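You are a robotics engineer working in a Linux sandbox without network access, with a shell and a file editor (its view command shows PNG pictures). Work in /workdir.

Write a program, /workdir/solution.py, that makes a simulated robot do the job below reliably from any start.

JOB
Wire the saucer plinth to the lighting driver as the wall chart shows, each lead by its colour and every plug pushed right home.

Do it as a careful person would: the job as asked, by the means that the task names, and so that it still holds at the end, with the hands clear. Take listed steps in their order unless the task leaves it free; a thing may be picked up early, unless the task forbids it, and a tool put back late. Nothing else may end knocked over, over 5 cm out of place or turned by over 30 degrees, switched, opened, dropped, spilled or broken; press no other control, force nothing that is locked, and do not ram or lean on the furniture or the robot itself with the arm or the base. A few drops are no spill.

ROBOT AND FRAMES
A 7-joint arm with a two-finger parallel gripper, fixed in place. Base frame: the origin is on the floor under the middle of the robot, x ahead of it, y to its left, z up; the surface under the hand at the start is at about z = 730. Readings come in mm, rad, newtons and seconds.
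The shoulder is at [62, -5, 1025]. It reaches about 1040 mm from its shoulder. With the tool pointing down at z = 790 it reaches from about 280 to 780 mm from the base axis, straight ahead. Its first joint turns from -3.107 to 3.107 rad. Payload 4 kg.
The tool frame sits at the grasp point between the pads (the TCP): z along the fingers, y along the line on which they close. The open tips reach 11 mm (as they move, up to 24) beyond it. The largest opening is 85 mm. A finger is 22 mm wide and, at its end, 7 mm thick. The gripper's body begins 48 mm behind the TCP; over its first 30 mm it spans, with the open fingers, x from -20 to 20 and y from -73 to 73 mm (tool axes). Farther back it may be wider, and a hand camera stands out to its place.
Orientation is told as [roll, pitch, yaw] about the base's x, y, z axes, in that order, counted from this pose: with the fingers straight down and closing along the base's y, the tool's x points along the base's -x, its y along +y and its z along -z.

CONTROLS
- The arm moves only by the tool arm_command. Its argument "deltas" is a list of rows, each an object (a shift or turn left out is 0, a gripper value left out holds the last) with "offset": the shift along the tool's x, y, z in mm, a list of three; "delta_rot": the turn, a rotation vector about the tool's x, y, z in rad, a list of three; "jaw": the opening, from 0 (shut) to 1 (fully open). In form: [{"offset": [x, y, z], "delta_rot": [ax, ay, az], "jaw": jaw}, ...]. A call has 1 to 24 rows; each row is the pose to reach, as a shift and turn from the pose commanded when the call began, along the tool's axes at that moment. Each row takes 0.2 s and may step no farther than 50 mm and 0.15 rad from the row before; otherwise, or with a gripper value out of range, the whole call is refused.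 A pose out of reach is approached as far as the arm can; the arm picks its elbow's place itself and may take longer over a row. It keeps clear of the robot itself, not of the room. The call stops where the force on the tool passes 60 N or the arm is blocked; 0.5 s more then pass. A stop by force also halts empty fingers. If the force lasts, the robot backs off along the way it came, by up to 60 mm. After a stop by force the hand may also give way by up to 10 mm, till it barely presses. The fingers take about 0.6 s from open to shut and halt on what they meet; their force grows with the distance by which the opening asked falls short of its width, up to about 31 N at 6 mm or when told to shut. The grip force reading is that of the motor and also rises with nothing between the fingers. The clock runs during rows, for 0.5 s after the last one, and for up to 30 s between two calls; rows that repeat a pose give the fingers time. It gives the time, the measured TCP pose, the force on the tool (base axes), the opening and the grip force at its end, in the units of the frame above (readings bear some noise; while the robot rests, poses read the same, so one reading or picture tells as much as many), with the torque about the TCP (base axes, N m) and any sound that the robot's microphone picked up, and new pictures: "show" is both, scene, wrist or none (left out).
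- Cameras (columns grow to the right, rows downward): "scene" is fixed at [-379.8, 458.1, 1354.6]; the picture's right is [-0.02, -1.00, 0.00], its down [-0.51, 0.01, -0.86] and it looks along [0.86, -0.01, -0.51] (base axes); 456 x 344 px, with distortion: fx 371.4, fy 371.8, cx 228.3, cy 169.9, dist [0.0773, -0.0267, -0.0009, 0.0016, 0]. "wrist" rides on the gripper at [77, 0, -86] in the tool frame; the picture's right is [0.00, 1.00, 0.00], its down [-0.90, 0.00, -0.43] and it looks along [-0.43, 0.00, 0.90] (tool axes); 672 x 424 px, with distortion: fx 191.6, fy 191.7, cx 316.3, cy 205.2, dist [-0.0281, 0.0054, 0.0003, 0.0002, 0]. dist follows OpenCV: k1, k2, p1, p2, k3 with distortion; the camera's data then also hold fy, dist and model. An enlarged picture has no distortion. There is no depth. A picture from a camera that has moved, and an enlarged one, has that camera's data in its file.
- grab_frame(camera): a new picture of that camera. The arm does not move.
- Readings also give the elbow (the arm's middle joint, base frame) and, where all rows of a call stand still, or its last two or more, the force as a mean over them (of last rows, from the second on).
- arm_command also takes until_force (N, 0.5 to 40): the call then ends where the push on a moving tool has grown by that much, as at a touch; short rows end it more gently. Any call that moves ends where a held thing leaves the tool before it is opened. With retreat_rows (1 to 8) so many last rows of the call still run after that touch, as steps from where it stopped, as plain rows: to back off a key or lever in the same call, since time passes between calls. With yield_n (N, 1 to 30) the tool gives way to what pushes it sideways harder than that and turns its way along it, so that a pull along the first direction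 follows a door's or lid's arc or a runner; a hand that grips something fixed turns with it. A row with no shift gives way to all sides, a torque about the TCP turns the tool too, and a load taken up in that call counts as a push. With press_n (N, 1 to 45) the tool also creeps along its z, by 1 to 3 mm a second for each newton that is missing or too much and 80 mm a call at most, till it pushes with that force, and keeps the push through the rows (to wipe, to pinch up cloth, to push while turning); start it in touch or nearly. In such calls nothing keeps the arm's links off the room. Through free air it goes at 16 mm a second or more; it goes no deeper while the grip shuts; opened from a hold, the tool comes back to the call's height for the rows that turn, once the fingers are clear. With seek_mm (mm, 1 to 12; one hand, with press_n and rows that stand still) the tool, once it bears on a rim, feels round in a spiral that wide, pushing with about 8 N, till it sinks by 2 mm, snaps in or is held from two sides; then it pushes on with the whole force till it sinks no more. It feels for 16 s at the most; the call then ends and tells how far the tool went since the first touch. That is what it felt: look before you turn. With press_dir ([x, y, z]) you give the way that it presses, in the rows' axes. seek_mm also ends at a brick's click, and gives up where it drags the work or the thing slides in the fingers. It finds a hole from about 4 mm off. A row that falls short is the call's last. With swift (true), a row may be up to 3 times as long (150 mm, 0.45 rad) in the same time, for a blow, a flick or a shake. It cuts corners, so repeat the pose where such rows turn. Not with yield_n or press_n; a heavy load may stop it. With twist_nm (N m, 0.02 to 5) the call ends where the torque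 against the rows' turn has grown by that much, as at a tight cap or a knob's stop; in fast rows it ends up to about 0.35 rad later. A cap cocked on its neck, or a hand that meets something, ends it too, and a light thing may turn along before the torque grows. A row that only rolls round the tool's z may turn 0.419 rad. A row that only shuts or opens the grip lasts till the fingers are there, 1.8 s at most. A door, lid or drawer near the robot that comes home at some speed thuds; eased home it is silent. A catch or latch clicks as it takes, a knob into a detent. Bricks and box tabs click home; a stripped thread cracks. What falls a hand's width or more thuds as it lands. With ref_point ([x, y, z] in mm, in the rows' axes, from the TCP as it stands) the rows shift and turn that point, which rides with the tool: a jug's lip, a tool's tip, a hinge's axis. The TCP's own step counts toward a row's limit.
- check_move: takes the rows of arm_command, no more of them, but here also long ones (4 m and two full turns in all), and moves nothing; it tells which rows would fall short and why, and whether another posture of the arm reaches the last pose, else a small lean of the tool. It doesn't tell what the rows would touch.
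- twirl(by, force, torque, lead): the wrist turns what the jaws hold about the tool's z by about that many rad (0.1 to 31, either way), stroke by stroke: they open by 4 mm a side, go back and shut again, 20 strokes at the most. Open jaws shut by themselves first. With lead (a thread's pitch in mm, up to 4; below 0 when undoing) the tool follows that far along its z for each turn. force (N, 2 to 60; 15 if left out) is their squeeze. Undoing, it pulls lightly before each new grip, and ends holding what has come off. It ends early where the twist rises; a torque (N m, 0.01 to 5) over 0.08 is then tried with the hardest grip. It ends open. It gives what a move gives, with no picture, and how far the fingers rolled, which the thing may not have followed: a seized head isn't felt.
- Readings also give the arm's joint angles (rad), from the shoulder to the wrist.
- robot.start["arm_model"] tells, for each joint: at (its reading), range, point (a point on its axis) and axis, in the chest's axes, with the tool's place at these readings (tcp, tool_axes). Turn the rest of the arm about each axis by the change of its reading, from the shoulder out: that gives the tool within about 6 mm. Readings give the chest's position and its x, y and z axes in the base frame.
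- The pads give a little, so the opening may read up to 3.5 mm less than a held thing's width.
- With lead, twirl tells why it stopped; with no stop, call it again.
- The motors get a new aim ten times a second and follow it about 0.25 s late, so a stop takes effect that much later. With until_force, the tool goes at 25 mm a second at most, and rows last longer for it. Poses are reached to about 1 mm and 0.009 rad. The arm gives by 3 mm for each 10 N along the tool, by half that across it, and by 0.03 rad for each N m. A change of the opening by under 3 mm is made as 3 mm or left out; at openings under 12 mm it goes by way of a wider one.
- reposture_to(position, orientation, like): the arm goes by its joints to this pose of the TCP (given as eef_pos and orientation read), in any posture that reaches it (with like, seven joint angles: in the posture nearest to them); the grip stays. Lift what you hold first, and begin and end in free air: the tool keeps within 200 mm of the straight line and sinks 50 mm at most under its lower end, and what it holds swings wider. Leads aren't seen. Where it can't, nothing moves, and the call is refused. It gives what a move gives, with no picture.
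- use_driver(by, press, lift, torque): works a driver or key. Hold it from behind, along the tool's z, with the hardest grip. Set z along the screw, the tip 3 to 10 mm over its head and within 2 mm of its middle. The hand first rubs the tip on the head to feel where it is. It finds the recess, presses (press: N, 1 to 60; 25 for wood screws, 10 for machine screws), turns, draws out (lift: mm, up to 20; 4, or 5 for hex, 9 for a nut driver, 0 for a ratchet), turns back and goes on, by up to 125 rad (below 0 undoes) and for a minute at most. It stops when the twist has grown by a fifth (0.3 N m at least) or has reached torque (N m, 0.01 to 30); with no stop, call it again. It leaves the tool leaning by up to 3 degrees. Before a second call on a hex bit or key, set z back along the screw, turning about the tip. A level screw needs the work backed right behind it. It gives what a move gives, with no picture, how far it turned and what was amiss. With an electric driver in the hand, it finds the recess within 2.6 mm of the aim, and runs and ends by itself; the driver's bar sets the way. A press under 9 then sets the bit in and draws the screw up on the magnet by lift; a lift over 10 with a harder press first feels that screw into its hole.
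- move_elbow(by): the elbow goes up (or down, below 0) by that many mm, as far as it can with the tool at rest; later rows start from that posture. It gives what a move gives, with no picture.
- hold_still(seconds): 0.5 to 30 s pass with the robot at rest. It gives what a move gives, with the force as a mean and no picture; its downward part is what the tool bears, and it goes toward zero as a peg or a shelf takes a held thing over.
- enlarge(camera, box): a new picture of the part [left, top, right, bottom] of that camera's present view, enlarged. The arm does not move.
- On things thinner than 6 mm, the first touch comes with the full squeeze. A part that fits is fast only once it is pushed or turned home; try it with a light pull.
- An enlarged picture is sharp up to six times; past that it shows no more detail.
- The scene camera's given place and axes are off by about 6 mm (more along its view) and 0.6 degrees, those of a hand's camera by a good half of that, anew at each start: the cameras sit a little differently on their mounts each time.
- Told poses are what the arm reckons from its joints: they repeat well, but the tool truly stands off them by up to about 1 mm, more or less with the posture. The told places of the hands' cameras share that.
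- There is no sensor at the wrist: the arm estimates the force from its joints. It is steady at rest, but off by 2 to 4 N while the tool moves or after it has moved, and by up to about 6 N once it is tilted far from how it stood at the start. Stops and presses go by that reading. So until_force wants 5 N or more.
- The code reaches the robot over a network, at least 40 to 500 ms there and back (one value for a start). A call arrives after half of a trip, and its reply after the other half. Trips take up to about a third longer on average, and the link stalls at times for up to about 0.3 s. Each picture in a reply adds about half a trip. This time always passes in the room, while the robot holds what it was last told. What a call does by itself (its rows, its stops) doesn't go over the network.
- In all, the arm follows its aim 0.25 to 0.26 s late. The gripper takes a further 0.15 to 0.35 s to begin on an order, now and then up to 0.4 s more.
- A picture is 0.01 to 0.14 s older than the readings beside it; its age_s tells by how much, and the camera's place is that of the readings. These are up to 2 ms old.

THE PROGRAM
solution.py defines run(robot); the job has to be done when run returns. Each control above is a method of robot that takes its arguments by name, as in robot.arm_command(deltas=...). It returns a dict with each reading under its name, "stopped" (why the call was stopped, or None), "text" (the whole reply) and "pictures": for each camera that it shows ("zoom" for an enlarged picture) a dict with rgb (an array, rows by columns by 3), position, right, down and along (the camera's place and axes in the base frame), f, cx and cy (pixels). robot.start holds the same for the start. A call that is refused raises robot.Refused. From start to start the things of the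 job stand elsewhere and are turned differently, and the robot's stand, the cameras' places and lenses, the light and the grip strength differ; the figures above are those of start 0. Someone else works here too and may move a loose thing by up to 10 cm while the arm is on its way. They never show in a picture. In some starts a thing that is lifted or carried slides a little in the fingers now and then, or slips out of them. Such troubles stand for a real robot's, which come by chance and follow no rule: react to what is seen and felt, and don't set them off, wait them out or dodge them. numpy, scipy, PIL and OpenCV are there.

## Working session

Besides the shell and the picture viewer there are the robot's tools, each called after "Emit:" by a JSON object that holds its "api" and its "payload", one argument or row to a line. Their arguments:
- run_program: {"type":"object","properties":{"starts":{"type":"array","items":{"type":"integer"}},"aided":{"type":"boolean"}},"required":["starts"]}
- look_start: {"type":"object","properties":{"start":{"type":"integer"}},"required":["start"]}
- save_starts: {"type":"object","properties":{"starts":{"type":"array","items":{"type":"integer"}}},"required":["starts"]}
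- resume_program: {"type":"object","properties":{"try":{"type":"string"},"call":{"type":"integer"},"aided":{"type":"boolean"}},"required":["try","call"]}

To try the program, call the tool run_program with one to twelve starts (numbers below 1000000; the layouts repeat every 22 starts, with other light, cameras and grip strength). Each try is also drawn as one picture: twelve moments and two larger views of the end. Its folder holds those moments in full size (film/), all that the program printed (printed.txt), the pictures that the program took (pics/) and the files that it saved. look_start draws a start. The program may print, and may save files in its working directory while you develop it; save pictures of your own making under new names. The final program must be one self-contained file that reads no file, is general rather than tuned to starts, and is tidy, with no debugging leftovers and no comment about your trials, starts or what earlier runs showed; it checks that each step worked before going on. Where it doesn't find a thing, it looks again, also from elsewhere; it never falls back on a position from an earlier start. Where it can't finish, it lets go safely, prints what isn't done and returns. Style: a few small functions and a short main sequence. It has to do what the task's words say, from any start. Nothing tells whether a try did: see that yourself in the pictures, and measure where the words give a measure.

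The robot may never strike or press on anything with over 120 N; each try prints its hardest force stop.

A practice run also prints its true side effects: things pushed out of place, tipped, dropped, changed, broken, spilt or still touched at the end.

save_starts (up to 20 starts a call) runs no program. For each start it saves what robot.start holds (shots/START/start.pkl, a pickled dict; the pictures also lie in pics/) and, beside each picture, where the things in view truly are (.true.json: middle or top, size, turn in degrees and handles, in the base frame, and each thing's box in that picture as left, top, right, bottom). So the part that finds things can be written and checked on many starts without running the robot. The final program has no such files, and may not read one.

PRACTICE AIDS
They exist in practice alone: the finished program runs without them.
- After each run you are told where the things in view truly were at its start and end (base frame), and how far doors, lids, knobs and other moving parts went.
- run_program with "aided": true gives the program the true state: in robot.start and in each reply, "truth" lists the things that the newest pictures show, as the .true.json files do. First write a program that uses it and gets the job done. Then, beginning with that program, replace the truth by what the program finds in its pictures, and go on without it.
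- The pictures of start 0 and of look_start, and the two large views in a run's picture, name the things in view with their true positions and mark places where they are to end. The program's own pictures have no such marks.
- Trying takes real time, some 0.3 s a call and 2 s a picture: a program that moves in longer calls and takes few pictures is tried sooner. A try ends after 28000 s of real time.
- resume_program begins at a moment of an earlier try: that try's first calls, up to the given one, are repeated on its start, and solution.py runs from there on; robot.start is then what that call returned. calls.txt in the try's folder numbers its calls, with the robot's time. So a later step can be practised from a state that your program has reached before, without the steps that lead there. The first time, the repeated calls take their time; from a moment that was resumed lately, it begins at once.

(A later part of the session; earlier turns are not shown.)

View /workdir/runs/003_start0/film.png

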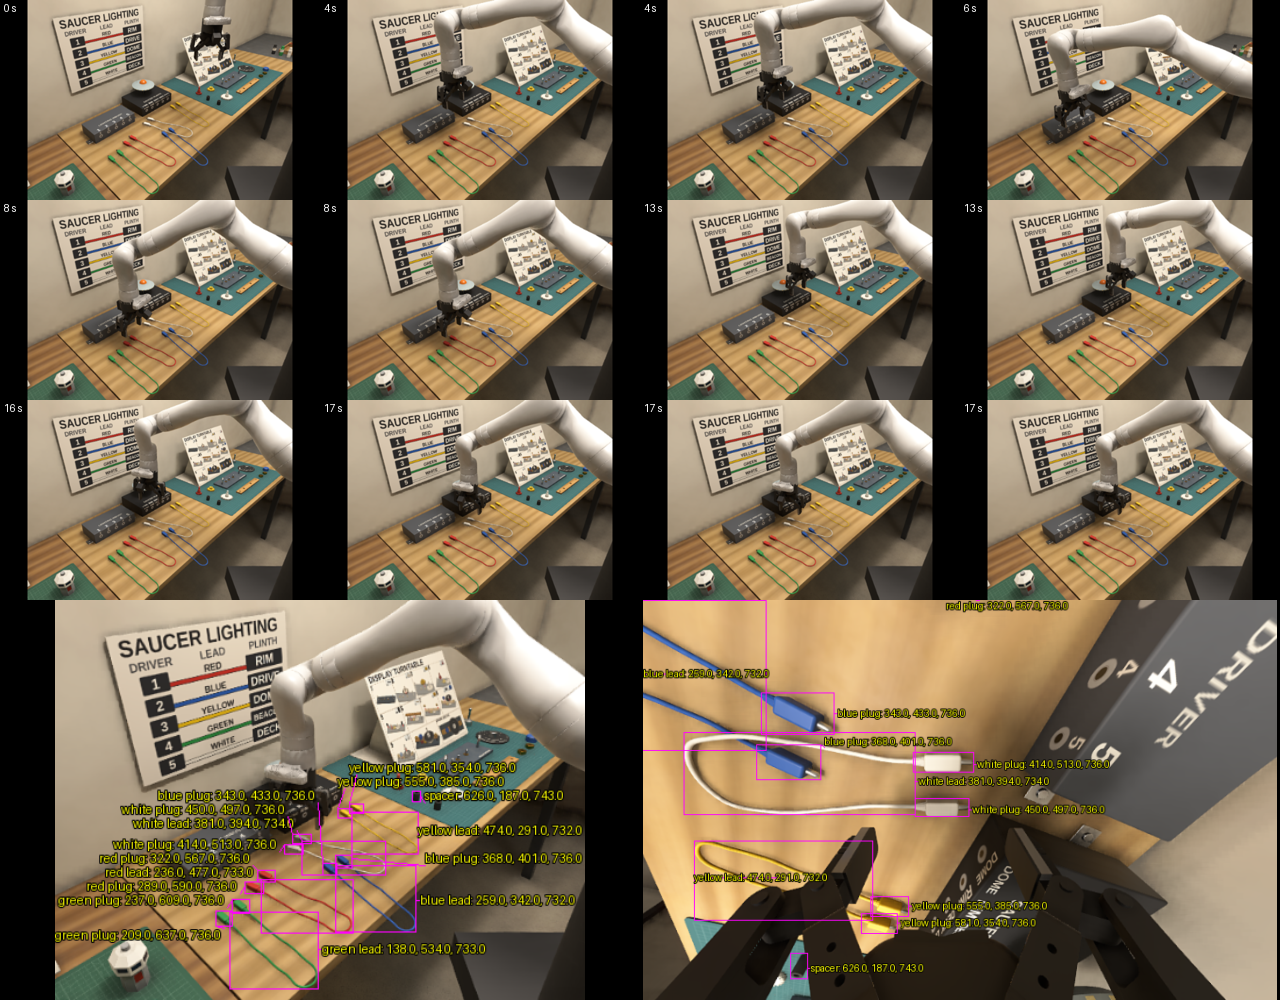

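```bash
cd /workdir && cat > mont.py <<'EOF'
import sys,cv2,numpy as np
out=sys.argv[1]; cols=int(sys.argv[2]); W,H=map(int,sys.argv[3].split('x'))
ims=[]
for f in sys.argv[4:]:
    im=cv2.imread(f); s=min(W/im.shape[1],H/im.shape[0]); im=cv2.resize(im,None,fx=s,fy=s,interpolation=cv2.INTER_AREA if s<1 else cv2.INTER_CUBIC)
    c=np.zeros((H,W,3),np.uint8); c[:min(H,im.shape[0]),:min(W,im.shape[1])]=im[:H,:W]
    p=f.split('/'); lab=(p[1] if p[0]=='runs' else '')+' '+p[-1][:-4]
    cv2.putText(c,lab,(4,14),0,0.45,(255,0,255),1); ims.append(c)
while len(ims)%cols: ims.append(np.zeros((H,W,3),np.uint8))
cv2.imwrite(out,np.vstack([np.hstack(ims[i:i+cols]) for i in range(0,len(ims),cols)]))
EOF
P=runs/003_start0/pics; python3 mont.py my/m.png 3 672x424 $P/002_zoom.png $P/003_zoom.png $P/004_wrist.png $P/005_zoom.png $P/006_wrist.png $P/007_zoom.png $P/008_wrist.png $P/009_zoom.png $P/011_wrist.png $P/012_zoom.png $P/013_wrist.png $P/015_zoom.png
```

```text
(no output)
```

View /workdir/my/m.png

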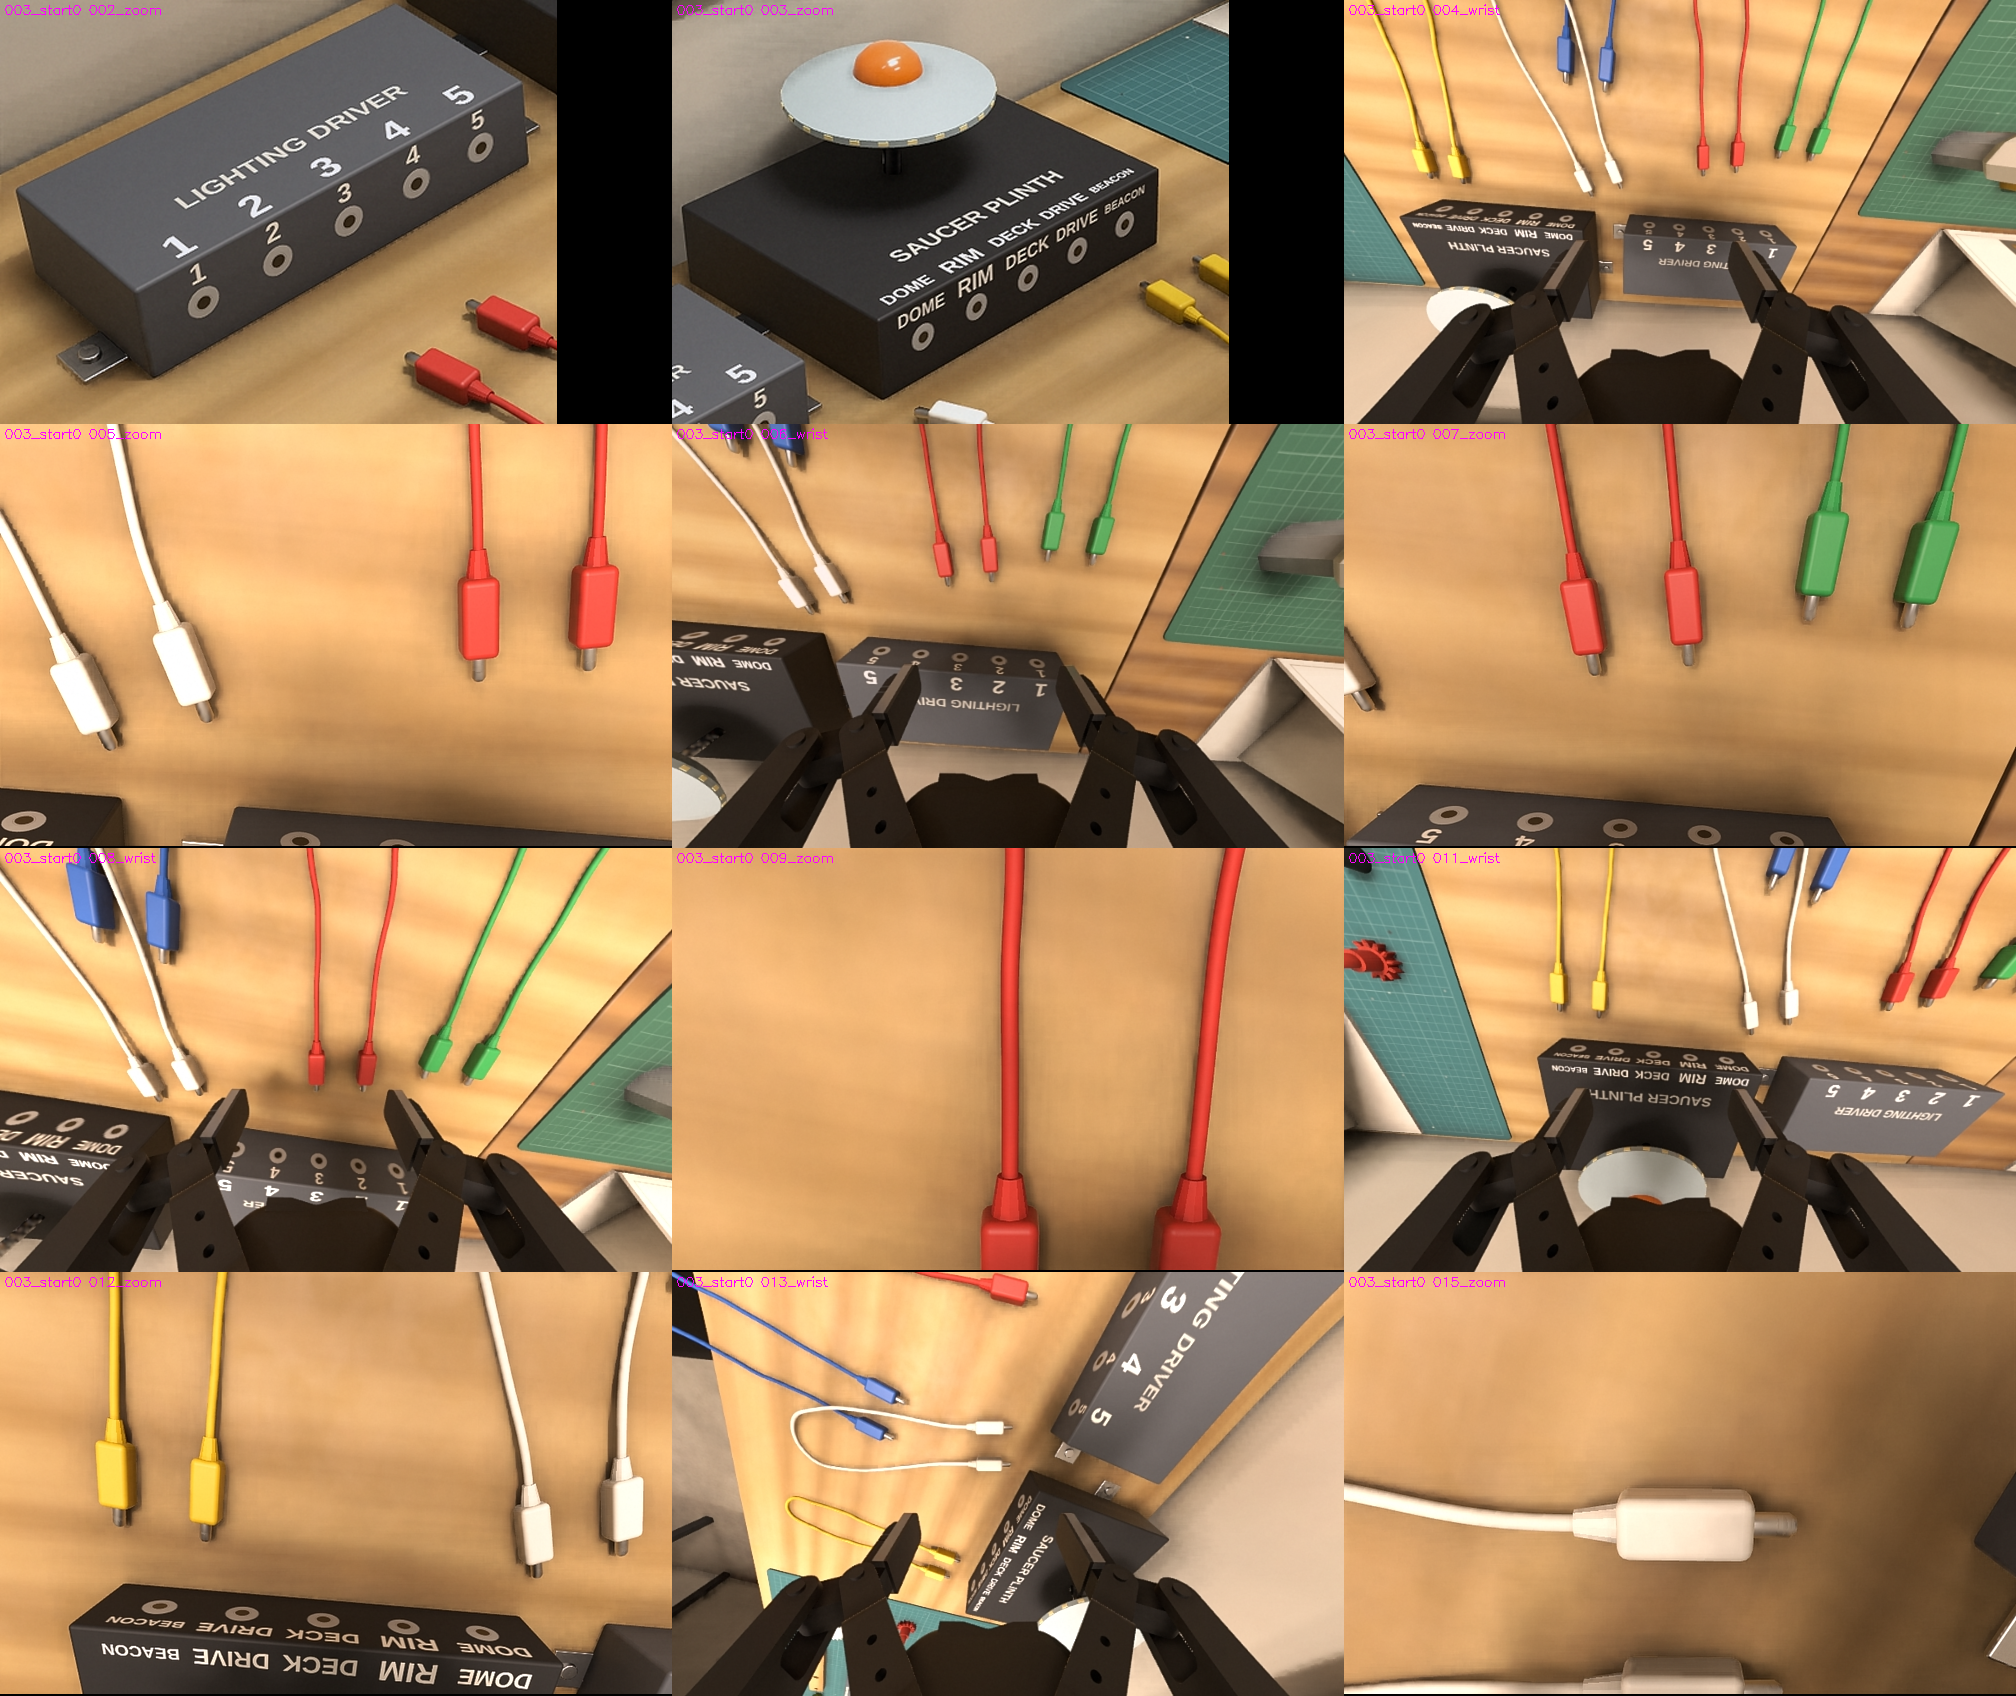

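```bash
cd /workdir && cat > base.py <<'EOF'
import numpy as np, cv2, pickle
from scipy.spatial.transform import Rotation as Rot
np.set_printoptions(precision=2,suppress=True,linewidth=200)
R0=np.diag([-1.,1,-1])
def rot(r): return Rot.from_euler('xyz',r['orientation']).as_matrix()@R0
def down(yaw,pitch=0): return Rot.from_euler('xyz',[0,pitch,yaw]).as_matrix()@R0
LOG=[]
class Arm:
    def __init__(s,robot):
        s.robot=robot; s.r=robot.start; s.sync()
    def sync(s):
        s.p=np.array(s.r['eef_pos'],float); s.R=rot(s.r)
    def rep(s,tag=''):
        r=s.r
        print(tag,r['time_s'],r['eef_pos'],r['orientation'],'F',r['force'],'T',r['ft_torque'],'w',r['gripper_width'],r['grasp_force'],'q',r['joint angles'],'el',r['elbow'],r['stopped'],{k:v for k,v in r.items() if k not in ('time_s','eef_pos','orientation','force','ft_torque','gripper_width','grasp_force','joint angles','elbow','stopped','text','pictures','truth','chest position','chest axes') and not k.startswith('joints allow')})
    def move(s,p,R=None,jaw=None,show='none',step=40,hold=0,**kw):
        R=s.R if R is None else R
        p=np.array(p,float)
        d=s.R.T@(p-s.p); w=Rot.from_matrix(s.R.T@R).as_rotvec()
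        n=max(1,int(np.ceil(max(np.linalg.norm(d)/step,np.linalg.norm(w)/0.13))))
        rows=[dict(offset=list(d*k/n),delta_rot=list(w*k/n)) for k in list(range(1,n+1))+[n]*hold]
        if jaw is not None:
            for r in rows: r['jaw']=jaw
        if show!='none': kw['show']=show
        s.r=s.robot.arm_command(deltas=rows,**kw)
        s.p,s.R=p,R
        s.rep('move %s'%p)
        return s.r
    def zoom(s,box,cam='wrist',tag=''):
        z=s.robot.enlarge(camera=cam,box=[int(b) for b in box])
        LOG.append(dict(tag=tag,pic=z['pictures']['zoom'],p=s.r['eef_pos'],o=s.r['orientation'],truth=z.get('truth')))
        return z['pictures']['zoom']
    def zoom_at(s,P,half,tag=''):
        c=s.robot.start['pictures']['wrist']
        v=s.R.T@(np.array(P)-s.p)-np.array([77,0,-86.])
        x,y,z=v[1],v@[-.902,0,-.43],v@[-.43,0,.902]
        u,w=c['cx']+c['f']*x/z,c['cy']+c['f']*y/z
        h=half*424/672
        u=np.clip(u,half,672-half); w=np.clip(w,h,424-h)
        return s.zoom([u-half,w-h,u+half,w+h],tag=tag)
EOF
cat base.py > solution.py; cat >> solution.py <<'EOF'
def run(robot):
    a=Arm(robot)
    yaw=np.radians(45)
    P=[340,340,1000]
    a.move(P,down(0))
    for like in ([0.8,0.4,-0.6,1.5,-2.6,-1.3,0],[0.8,0.4,0.6,1.5,2.6,-1.3,0]):
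        try:
            a.r=robot.reposture_to(position=P,orientation=[0,0,yaw],like=like); a.sync(); print(a.r['text']); break
        except robot.Refused as e: print('refused',e)
    n=np.array([np.cos(yaw),np.sin(yaw),0]); t=np.array([-n[1],n[0],0])
    D=np.array([380,640,752.]); Q=np.array([550,470,752.])
    for tag,B in (('D',D),('P',Q)):
        for back,side,z,dy in ((120,0,850,0),(120,60,820,-0.4),(120,-60,820,0.4),(60,0,810,0),(180,0,900,0)):
            a.move(B*[1,1,0]-n*back+t*side+[0,0,z],down(yaw+dy),jaw=1.0)
            a.zoom_at(B,110,tag)
    a.move([350,400,900],down(yaw),show='both')
    a.move([150,720,800],down(yaw))
    a.move([200,760,800],down(yaw),jaw=0.15,show='both')
    a.move([150,720,900],down(yaw))
    pickle.dump(LOG,open('log.pkl','wb'))
EOF
```

```text
(no output)
```

Emit:
{"api": "run_program", "payload": {
  "starts": [0]
}}

```text
start 0: the program ran to its end; ended at 44 s after 26 calls; force stops 0; side effects: none; picture: runs/004_start0/film.png
truly, at the start (base frame, mm): green lead middle [138.0, 534.0, 733.0]; green plug middle [209.0, 637.0, 736.0], turned -44.0 degrees; green plug middle [237.0, 609.0, 736.0], turned -44.0 degrees; red lead middle [236.0, 477.0, 733.0]; red plug middle [289.0, 590.0, 736.0], turned -34.0 degrees; red plug middle [322.0, 567.0, 736.0], turned -34.0 degrees; white lead middle [381.0, 394.0, 734.0]; white plug middle [414.0, 513.0, 736.0], turned -23.0 degrees; white plug middle [450.0, 497.0, 736.0], turned -23.0 degrees; blue lead middle [259.0, 342.0, 732.0]; blue plug middle [343.0, 433.0, 736.0], turned -52.0 degrees; blue plug middle [368.0, 401.0, 736.0], turned -52.0 degrees; yellow lead middle [474.0, 291.0, 732.0]; yellow plug middle [555.0, 385.0, 736.0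], turned -50.0 degrees; yellow plug middle [581.0, 354.0, 736.0], turned -50.0 degrees; spacer middle [580.0, 141.0, 743.0], turned -45.0 degrees
truly, at the end (base frame, mm): green lead middle [138.0, 534.0, 733.0]; green plug middle [209.0, 637.0, 736.0], turned -44.0 degrees; green plug middle [237.0, 609.0, 736.0], turned -44.0 degrees; red lead middle [236.0, 477.0, 733.0]; red plug middle [289.0, 590.0, 736.0], turned -34.0 degrees; red plug middle [322.0, 567.0, 736.0], turned -34.0 degrees; white lead middle [381.0, 394.0, 734.0]; white plug middle [414.0, 513.0, 736.0], turned -23.0 degrees; white plug middle [450.0, 497.0, 736.0], turned -23.0 degrees; blue lead middle [259.0, 342.0, 732.0]; blue plug middle [343.0, 433.0, 736.0], turned -52.0 degrees; blue plug middle [368.0, 401.0, 736.0], turned -52.0 degrees; yellow lead middle [474.0, 291.0, 732.0]; yellow plug middle [555.0, 385.0, 736.0], turned -50.0 degrees; yellow plug middle [581.0, 354.0, 736.0], turned -50.0 degrees; crew cabin middle [83.0, 752.0, 775.0], turned -44.0 degrees
57 810.  ] 22.1 [338.2, 596.7, 808.5] [-0.005, 0.004, 0.784] F [1.6, 2.1, -1.1] T [-0.18, 0.2, 0.01] w 85.0 0.1 q [0.92, 1.141, -0.642, 0.864, -2.536, -1.29, -0.632] el [296.0, 299.1, 1204.1] None {}
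move [252.72 512.72 900.  ] 23.9 [253.1, 512.5, 899.3] [-0.002, -0.002, 0.787] F [2.1, 2.9, -0.6] T [-0.33, 0.27, -0.1] w 85.0 0.0 q [0.85, 0.798, -0.696, 1.333, -2.621, -1.194, -0.799] el [262.0, 220.1, 1322.0] None {}
move [465.15 385.15 850.  ] 27.0 [465.3, 384.7, 850.1] [-0.003, 0.002, 0.787] F [1.6, 0.5, -0.9] T [-0.11, 0.33, -0.06] w 85.0 0.1 q [0.415, 0.88, -0.674, 1.346, -2.573, -1.114, -0.375] el [356.9, 124.0, 1296.0] None {}
move [422.72 427.57 820.  ] 29.5 [423.7, 426.2, 819.8] [-0.003, 0.002, 0.381] F [2.8, 1.4, -0.9] T [-0.12, 0.42, -0.04] w 85.0 0.0 q [0.572, 0.895, -0.559, 1.365, -2.634, -1.028, -0.846] el [337.9, 172.0, 1290.0] None {}
move [507.57 342.72 820.  ] 31.8 [508.3, 341.4, 820.6] [0.0, 0.0, 1.19] F [3.2, 2.0, -0.4] T [-0.24, 0.56, 0.0] w 85.0 0.0 q [0.267, 0.963, -0.77, 1.353, -2.445, -1.101, 0.058] el [392.9, 84.0, 1269.2] None {}
move [507.57 427.57 810.  ] 33.7 [507.8, 426.6, 809.5] [-0.007, 0.0, 0.785] F [2.4, 2.5, -0.2] T [-0.27, 0.33, -0.15] w 85.0 0.0 q [0.485, 1.051, -0.661, 1.101, -2.519, -1.176, -0.34] el [384.0, 164.0, 1237.0] None {}
move [422.72 342.72 900.  ] 35.5 [423.2, 341.5, 900.0] [-0.007, -0.004, 0.786] F [2.2, 0.8, -0.3] T [-0.02, 0.28, -0.1] w 85.0 0.0 q [0.325, 0.707, -0.742, 1.531, -2.621, -1.107, -0.398] el [317.8, 79.1, 1347.9] None {}
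move [350. 400. 900.] 37.0 [351.0, 398.9, 900.0] [-0.01, -0.002, 0.785] F [1.4, 1.3, -0.8] T [-0.18, 0.2, -0.05] w 85.0 0.0 q [0.51, 0.698, -0.738, 1.545, -2.625, -1.103, -0.586] el [296.1, 124.0, 1349.9] None {}
move [150. 720. 800.] 40.3 [151.5, 718.7, 797.5] [-0.005, 0.003, 0.783] F [1.0, 1.8, -0.8] T [-0.14, 0.25, -0.01] w 85.0 0.0 q [1.398, 1.4, -0.623, 0.199, -2.527, -1.587, -0.73] el [137.9, 407.0, 1100.2] None {}
move [200. 760. 800.] 41.9 [159.5, 724.2, 798.4] [0.002, -0.002, 0.784] F [2.3, 1.7, -0.7] T [-0.18, 0.37, 0.0] w 12.9 0.0 q [1.421, 1.445, -0.609, 0.066, -2.536, -1.639, -0.674] el [128.9, 411.1, 1082.0] None {'out of reach, approached as far as the arm can': 'row 1 (row 1: joint 4 at its end (1 is at the shoulder); short by 23.0 mm and 0.0 rad)'}
move [150. 720. 900.] 44.4 [108.5, 684.5, 897.6] [-0.002, -0.002, 0.784] F [1.6, 2.3, -1.9] T [-0.21, 0.23, -0.09] w 12.9 0.0 q [1.365, 1.145, -0.663, 0.517, -2.543, -1.574, -0.89] el [145.0, 372.0, 1202.1] None {}
```

```bash
cd /workdir && head -22 runs/004_start0/printed.txt | cut -c1-260; ls runs/004_start0; P=runs/004_start0/pics; python3 mont.py my/m.png 3 600x380 $P/*_zoom.png $P/025_wrist.png
```

```text
move [ 340.  340. 1000.] 1.4 [339.7, 339.9, 999.3] [-0.002, -0.004, 0.0] F [0.8, 0.8, -0.4] T [-0.08, 0.22, 0.02] w 85.0 0.1 q [0.628, 0.38, -0.361, 1.567, 0.145, 1.218, 2.126] el [188.0, 86.1, 1415.9] None {}
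time_s: 12.6
eef_pos: [339.9, 340.0, 1000.1]
orientation: [0.004, -0.002, 0.787]
force: [2.4, 0.2, -0.1]
ft_torque: [-0.04, 0.38, 0.01]
gripper_width: 85.0
grasp_force: 0.0
joint angles: [0.354, 0.466, -0.792, 1.557, -2.801, -1.26, -0.412]
elbow: [235.9, 57.0, 1403.0]
chest position: [-0.1, -0.1, 1024.7]
chest axes: [[1.0, 0.0, 0.0], [0.0, 1.0, 0.0], [0.0, 0.0, 1.0]]
move [295.15 555.15 850.  ] 15.4 [296.5, 554.8, 849.9] [-0.004, 0.0, 0.785] F [1.1, 1.5, -0.9] T [-0.1, 0.28, 0.06] w 85.0 0.1 q [0.887, 0.96, -0.639, 1.141, -2.59, -1.206, -0.721] el [282.1, 260.9, 1269.0] None {}
move [252.72 597.57 820.  ] 17.2 [253.7, 596.6, 819.2] [-0.007, -0.003, 0.384] F [1.0, 1.3, 0.4] T [-0.11, 0.29, 0.02] w 85.0 0.1 q [1.04, 1.028, -0.534, 1.045, -2.644, -1.189, -1.155] el [247.0, 306.0, 1245.1] None {}
move [337.57 512.72 820.  ] 20.3 [337.7, 511.8, 819.0] [-0.007, 0.005, 1.185] F [1.3, 2.0, -1.2] T [-0.33, 0.23, -0.08] w 85.0 0.1 q [0.731, 0.991, -0.735, 1.264, -2.468, -1.138, -0.332] el [325.1, 228.0, 1259.0] None {}
move [337.57 597.57 810.  ] 22.1 [338.2, 596.7, 808.5] [-0.005, 0.004, 0.784] F [1.6, 2.1, -1.1] T [-0.18, 0.2, 0.01] w 85.0 0.1 q [0.92, 1.141, -0.642, 0.864, -2.536, -1.29, -0.632] el [296.0, 299.1, 1204.1] None {}
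move [252.72 512.72 900.  ] 23.9 [253.1, 512.5, 899.3] [-0.002, -0.002, 0.787] F [2.1, 2.9, -0.6] T [-0.33, 0.27, -0.1] w 85.0 0.0 q [0.85, 0.798, -0.696, 1.333, -2.621, -1.194, -0.799] el [262.0, 220.1, 1322.0] None {}
move [465.15 385.15 850.  ] 27.0 [465.3, 384.7, 850.1] [-0.003, 0.002, 0.787] F [1.6, 0.5, -0.9] T [-0.11, 0.33, -0.06] w 85.0 0.1 q [0.415, 0.88, -0.674, 1.346, -2.573, -1.114, -0.375] el [356.9, 124.0, 1296.0] None {}
move [422.72 427.57 820.  ] 29.5 [423.7, 426.2, 819.8] [-0.003, 0.002, 0.381] F [2.8, 1.4, -0.9] T [-0.12, 0.42, -0.04] w 85.0 0.0 q [0.572, 0.895, -0.559, 1.365, -2.634, -1.028, -0.846] el [337.9, 172.0, 1290.0] None {}
move [507.57 342.72 820.  ] 31.8 [508.3, 341.4, 820.6] [0.0, 0.0, 1.19] F [3.2, 2.0, -0.4] T [-0.24, 0.56, 0.0] w 85.0 0.0 q [0.267, 0.963, -0.77, 1.353, -2.445, -1.101, 0.058] el [392.9, 84.0, 1269.2] None {}
move [507.57 427.57 810.  ] 33.7 [507.8, 426.6, 809.5] [-0.007, 0.0, 0.785] F [2.4, 2.5, -0.2] T [-0.27, 0.33, -0.15] w 85.0 0.0 q [0.485, 1.051, -0.661, 1.101, -2.519, -1.176, -0.34] el [384.0, 164.0, 1237.0] None {}
move [422.72 342.72 900.  ] 35.5 [423.2, 341.5, 900.0] [-0.007, -0.004, 0.786] F [2.2, 0.8, -0.3] T [-0.02, 0.28, -0.1] w 85.0 0.0 q [0.325, 0.707, -0.742, 1.531, -2.621, -1.107, -0.398] el [317.8, 79.1, 1347.9] None {}
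calls.txt
film
film.png
log.pkl
pics
printed.txt
solution.py[ WARN:0@0.154] global loadsave.cpp:275 findDecoder imread_('runs/004_start0/pics/025_wrist.png'): can't open/read file: check file path/integrity
Traceback (most recent call last):
  File "/workdir/mont.py", line 5, in <module>
    im=cv2.imread(f); s=min(W/im.shape[1],H/im.shape[0]); im=cv2.resize(im,None,fx=s,fy=s,interpolation=cv2.INTER_AREA if s<1 else cv2.INTER_CUBIC)
                              ^^^^^^^^
AttributeError: 'NoneType' object has no attribute 'shape'
```

View /workdir/my/m.png

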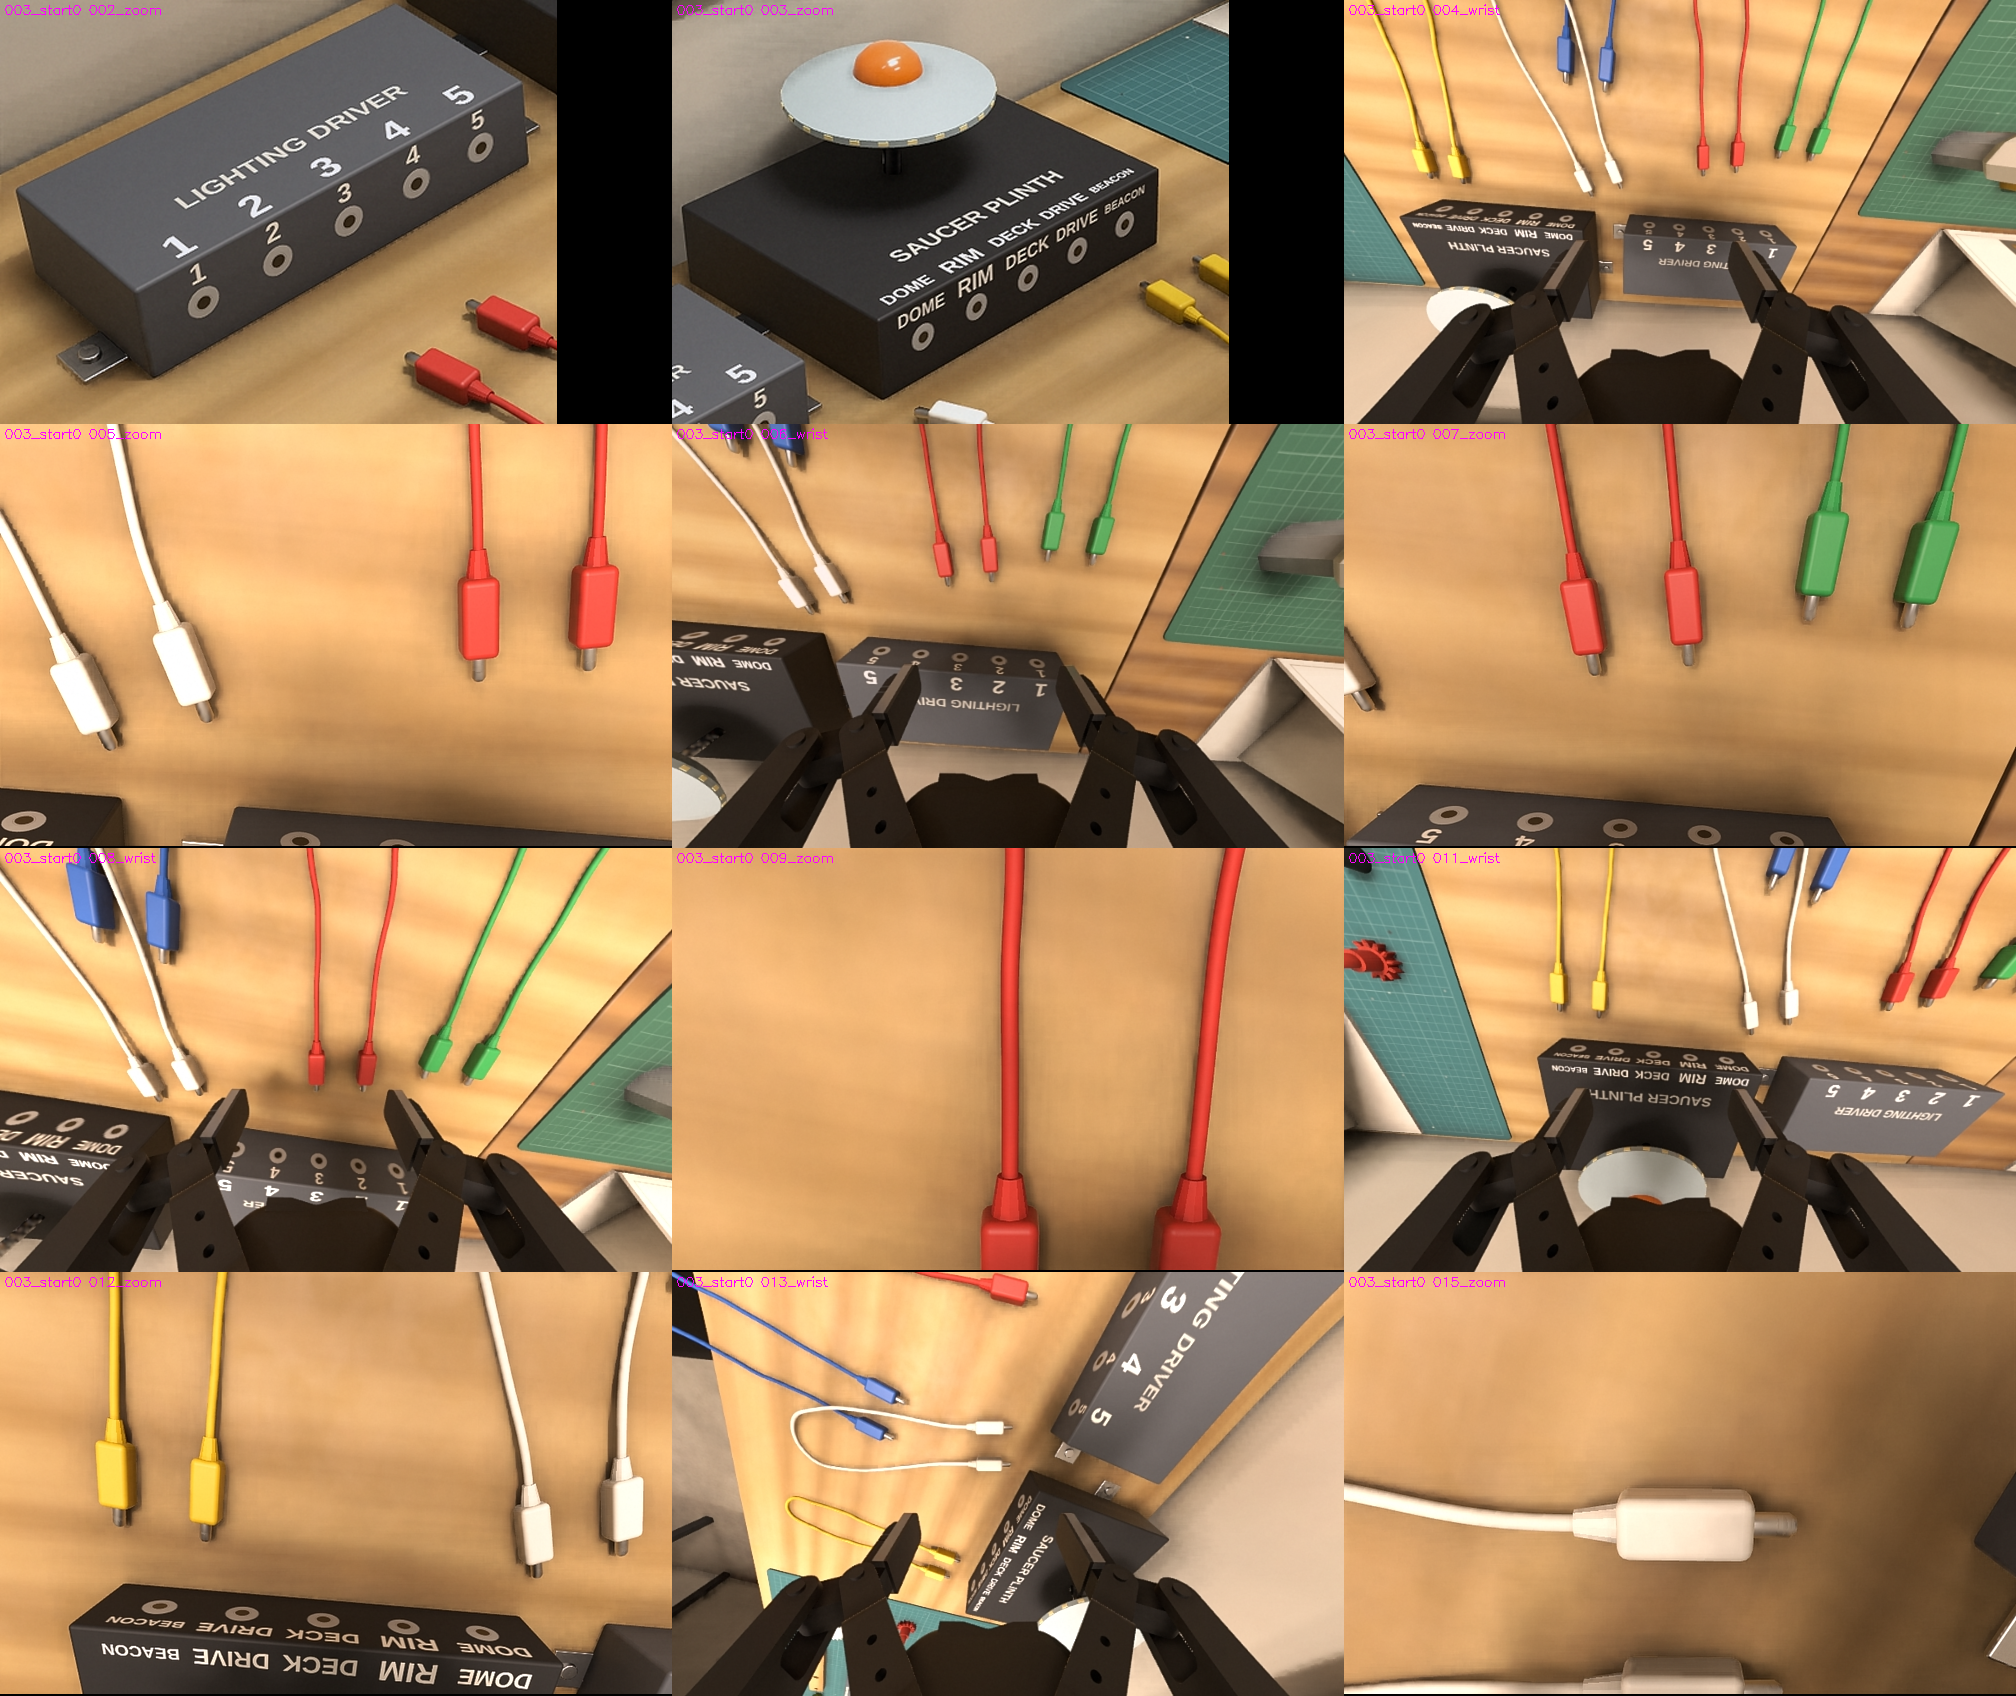

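```bash
cd /workdir && P=runs/004_start0/pics; python3 mont.py my/m.png 3 560x354 $P/*_zoom.png $(ls $P/*_wrist.png | tail -1) $(ls $P/*_scene.png | tail -1)
```

```text
(no output)
```

View /workdir/my/m.png

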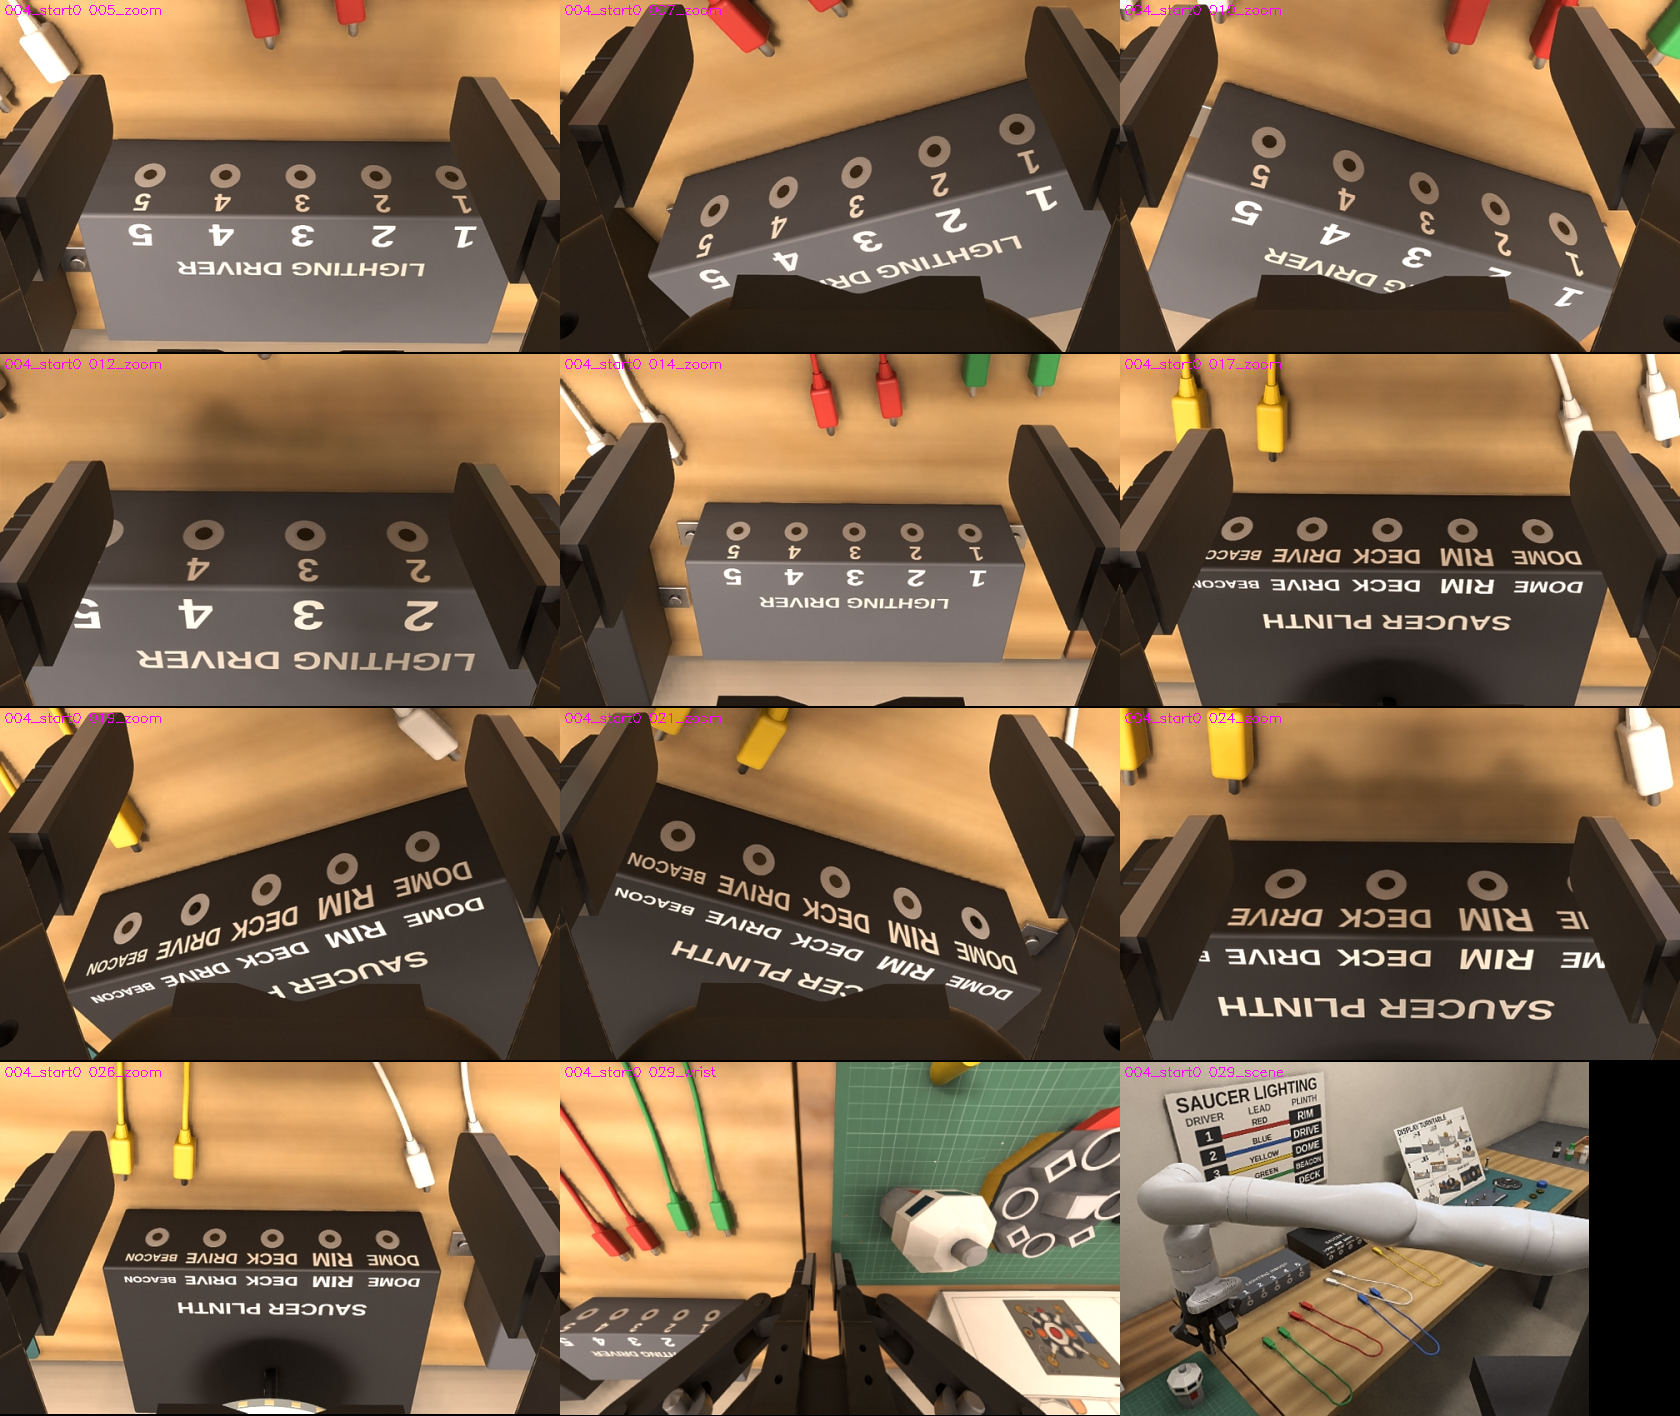

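```bash
cd /workdir && cat > t1.py <<'EOF'
import pickle,numpy as np,cv2
from scipy.optimize import least_squares
from scipy.spatial.transform import Rotation as Rot
np.set_printoptions(precision=2,suppress=True,linewidth=200)
L=pickle.load(open('runs/004_start0/log.pkl','rb'))
def rings(rgb):
    g=cv2.GaussianBlur(rgb.astype(np.float32).mean(2),(0,0),0.8)
    bg=cv2.morphologyEx(g,cv2.MORPH_OPEN,np.ones((25,25),np.uint8))
    top=cv2.dilate(g,np.ones((15,15),np.uint8))
    m=((g>(bg+top)/2)&(top-bg>25)).astype(np.uint8)
    cs,h=cv2.findContours(m,cv2.RETR_CCOMP,cv2.CHAIN_APPROX_NONE)
    out=[]
    for c,hh in zip(cs,h[0]):
        if hh[3]<0 and hh[2]>=0 and len(c)>30:
            e=cv2.fitEllipse(c); A=cv2.contourArea(c); a=cv2.contourArea(cs[hh[2]])
            if abs(A/(np.pi/4*e[1][0]*e[1][1])-1)<0.03 and 0.1<a/A<0.35 and len(cs[hh[2]])>5:
                e2=cv2.fitEllipse(cs[hh[2]])
                if np.hypot(*np.subtract(e[0],e2[0]))<2: out.append((e[0],e[1],e2[1]))
    return out
obs=[]
for l in L:
    p=l['pic']; R=np.array([p['right'],p['down'],p['along']]).T
    for (u,v),ax,ax2 in rings(p['rgb']):
        d=R@[(u-p['cx'])/p['f'],(v-p['cy'])/p['f'],1]; s=(755-p['position'][2])/d[2]
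        P=p['position']+s*d
        print(l['tag'],P,max(ax)*s/p['f'],max(ax2)*s/p['f'])
        obs.append((l['tag'],P,p,R,u,v))
ids={}
for tag in 'DP':
    t=np.array([.707,-.707,0]); c=np.array([o[1]@t for o in obs if o[0]==tag]); 
    for i,o in enumerate(obs):
        if o[0]==tag: ids[i]=(0 if tag=='D' else 5)+int(round((o[1]@t-c.min())/((c.max()-c.min())/4)))
X0=np.array([np.mean([obs[i][1] for i in ids if ids[i]==k],0) for k in range(10)])
def res(x,prior=1):
    X=x[:30].reshape(10,3); dR=Rot.from_rotvec(x[33:36]).as_matrix(); r=[]
    for i,(tag,P,p,R,u,v) in enumerate(obs):
        q=(R@dR).T@(X[ids[i]]-p['position']-R@x[30:33])
        r+=[(q[0]/q[2]*p['f']+p['cx']-u)*q[2]/p['f'],(q[1]/q[2]*p['f']+p['cy']-v)*q[2]/p['f']]
    return np.r_[np.array(r)/0.15,x[30:33]/3*prior,x[33:36]/0.006*prior]
s=least_squares(res,np.r_[X0.ravel(),np.zeros(6)])
X=s.x[:30].reshape(10,3)
print(X,s.x[30:33],np.degrees(s.x[33:36]),'rms',np.std(s.fun[:-6])*0.15)
print(np.linalg.norm(np.diff(X,axis=0),axis=1))
print('sd',np.sqrt(np.diag(np.linalg.inv(s.jac.T@s.jac)))[-9:])
EOF
python3 t1.py
```

```text
D [318.19 700.47 755.  ] 16.33813078537172 7.876031577237919
D [345.38 672.92 755.  ] 15.648103404140356 7.654555256129543
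D [372.84 645.11 755.  ] 15.185801294739314 7.29771910833736
D [400.2  617.34 755.  ] 15.45382910345558 7.3520836305659865
D [427.6  589.69 755.  ] 16.22839468425083 7.745522963378877
D [430.98 587.79 755.  ] 18.420469749394446 8.57473164945313
D [403.53 615.67 755.  ] 17.399559504341816 8.183467859046022
D [375.95 643.64 755.  ] 16.326153092476634 7.712096306408919
D [348.38 671.68 755.  ] 15.378864651539535 7.44059136510112
D [320.85 699.6  755.  ] 15.778617848523734 7.431614144745896
D [316.8  703.81 755.  ] 19.24017141941658 8.978356475106926
D [344.34 676.   755.  ] 17.92168121556643 8.41381472652461
D [372.   648.03 755.  ] 16.909284317474256 8.004355836697027
D [399.57 620.13 755.  ] 15.840515219687521 7.4227776479352805
D [427.11 592.24 755.  ] 15.347965841069644 7.313607582832869
D [345.23 673.58 755.  ] 16.239206987956553 7.642253660046078
D [373.05 645.41 755.  ] 15.510650721427659 7.287519689631838
D [400.77 617.37 755.  ] 15.742052061924495 7.487807145522742
D [318.5  699.97 755.  ] 15.91474019458172 8.05439278508768
D [345.66 672.41 755.  ] 15.213664124973564 7.7216844263321445
D [372.94 644.75 755.  ] 15.136503416284812 7.34417271942625
D [400.2  617.21 755.  ] 15.028379738689942 7.580315901743022
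D [427.25 589.62 755.  ] 15.62047439040414 7.705953166772389
P [498.79 518.71 755.  ] 16.28763666646054 7.3177522494774205
P [526.14 490.99 755.  ] 15.342484895724407 7.171193794072542
P [553.55 463.29 755.  ] 15.195116120343334 7.140525290615509
P [580.88 435.62 755.  ] 15.694335647746955 7.1954789263881755
P [608.17 407.96 755.  ] 16.57508029432666 7.610527393825388
P [611.63 406.37 755.  ] 18.873286239407626 8.588230496311317
P [584.27 434.2  755.  ] 17.84424719562744 8.021465465415583
P [556.8 462.1 755. ] 16.70636729568224 7.6780687509375385
P [529.23 490.09 755.  ] 15.663593826641046 7.198092976505762
P [501.77 518.01 755.  ] 15.33510888397156 7.094654167590309
P [497.73 521.34 755.  ] 18.58863348039733 8.582458197944693
P [525.16 493.6  755.  ] 17.4022567469049 7.993455102091
P [552.75 465.8  755.  ] 16.449441912601106 7.571790594052472
P [580.27 438.05 755.  ] 15.398327940485165 7.217511882084986
P [607.76 410.21 755.  ] 15.393489173783756 7.230606423388081
P [525.96 491.08 755.  ] 15.616621504492134 7.183093596908075
P [553.62 463.09 755.  ] 15.338932614197908 7.146892411562077
P [581.24 435.12 755.  ] 15.998599269643783 7.363401483312692
P [499.46 518.44 755.  ] 15.804374187670502 7.451301850053433
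P [526.45 490.79 755.  ] 15.159503996484558 7.1115599491204895
P [553.85 463.26 755.  ] 14.9504884221461 7.205970060964021
P [581.   435.71 755.  ] 15.304834346196442 7.287471143094434
P [608.11 408.16 755.  ] 15.81697507935053 7.721601765427067
[[316.6  694.68 760.6 ]
 [343.34 668.07 760.75]
 [370.15 641.22 760.92]
 [396.84 614.4  761.16]
 [423.39 587.56 761.37]
 [497.43 513.9  760.17]
 [524.12 486.99 760.38]
 [550.89 460.08 760.68]
 [577.54 433.25 760.95]
 [604.25 406.54 761.08]] [-0.57  0.34  0.29] [-0.2  -0.13 -0.41] rms 0.11111864093797916
[ 37.72  37.95  37.84  37.75 104.45  37.9   37.96  37.82  37.78]
sd [0.26 0.18 2.89 0.21 1.27 2.59 0.   0.   0.  ]
```

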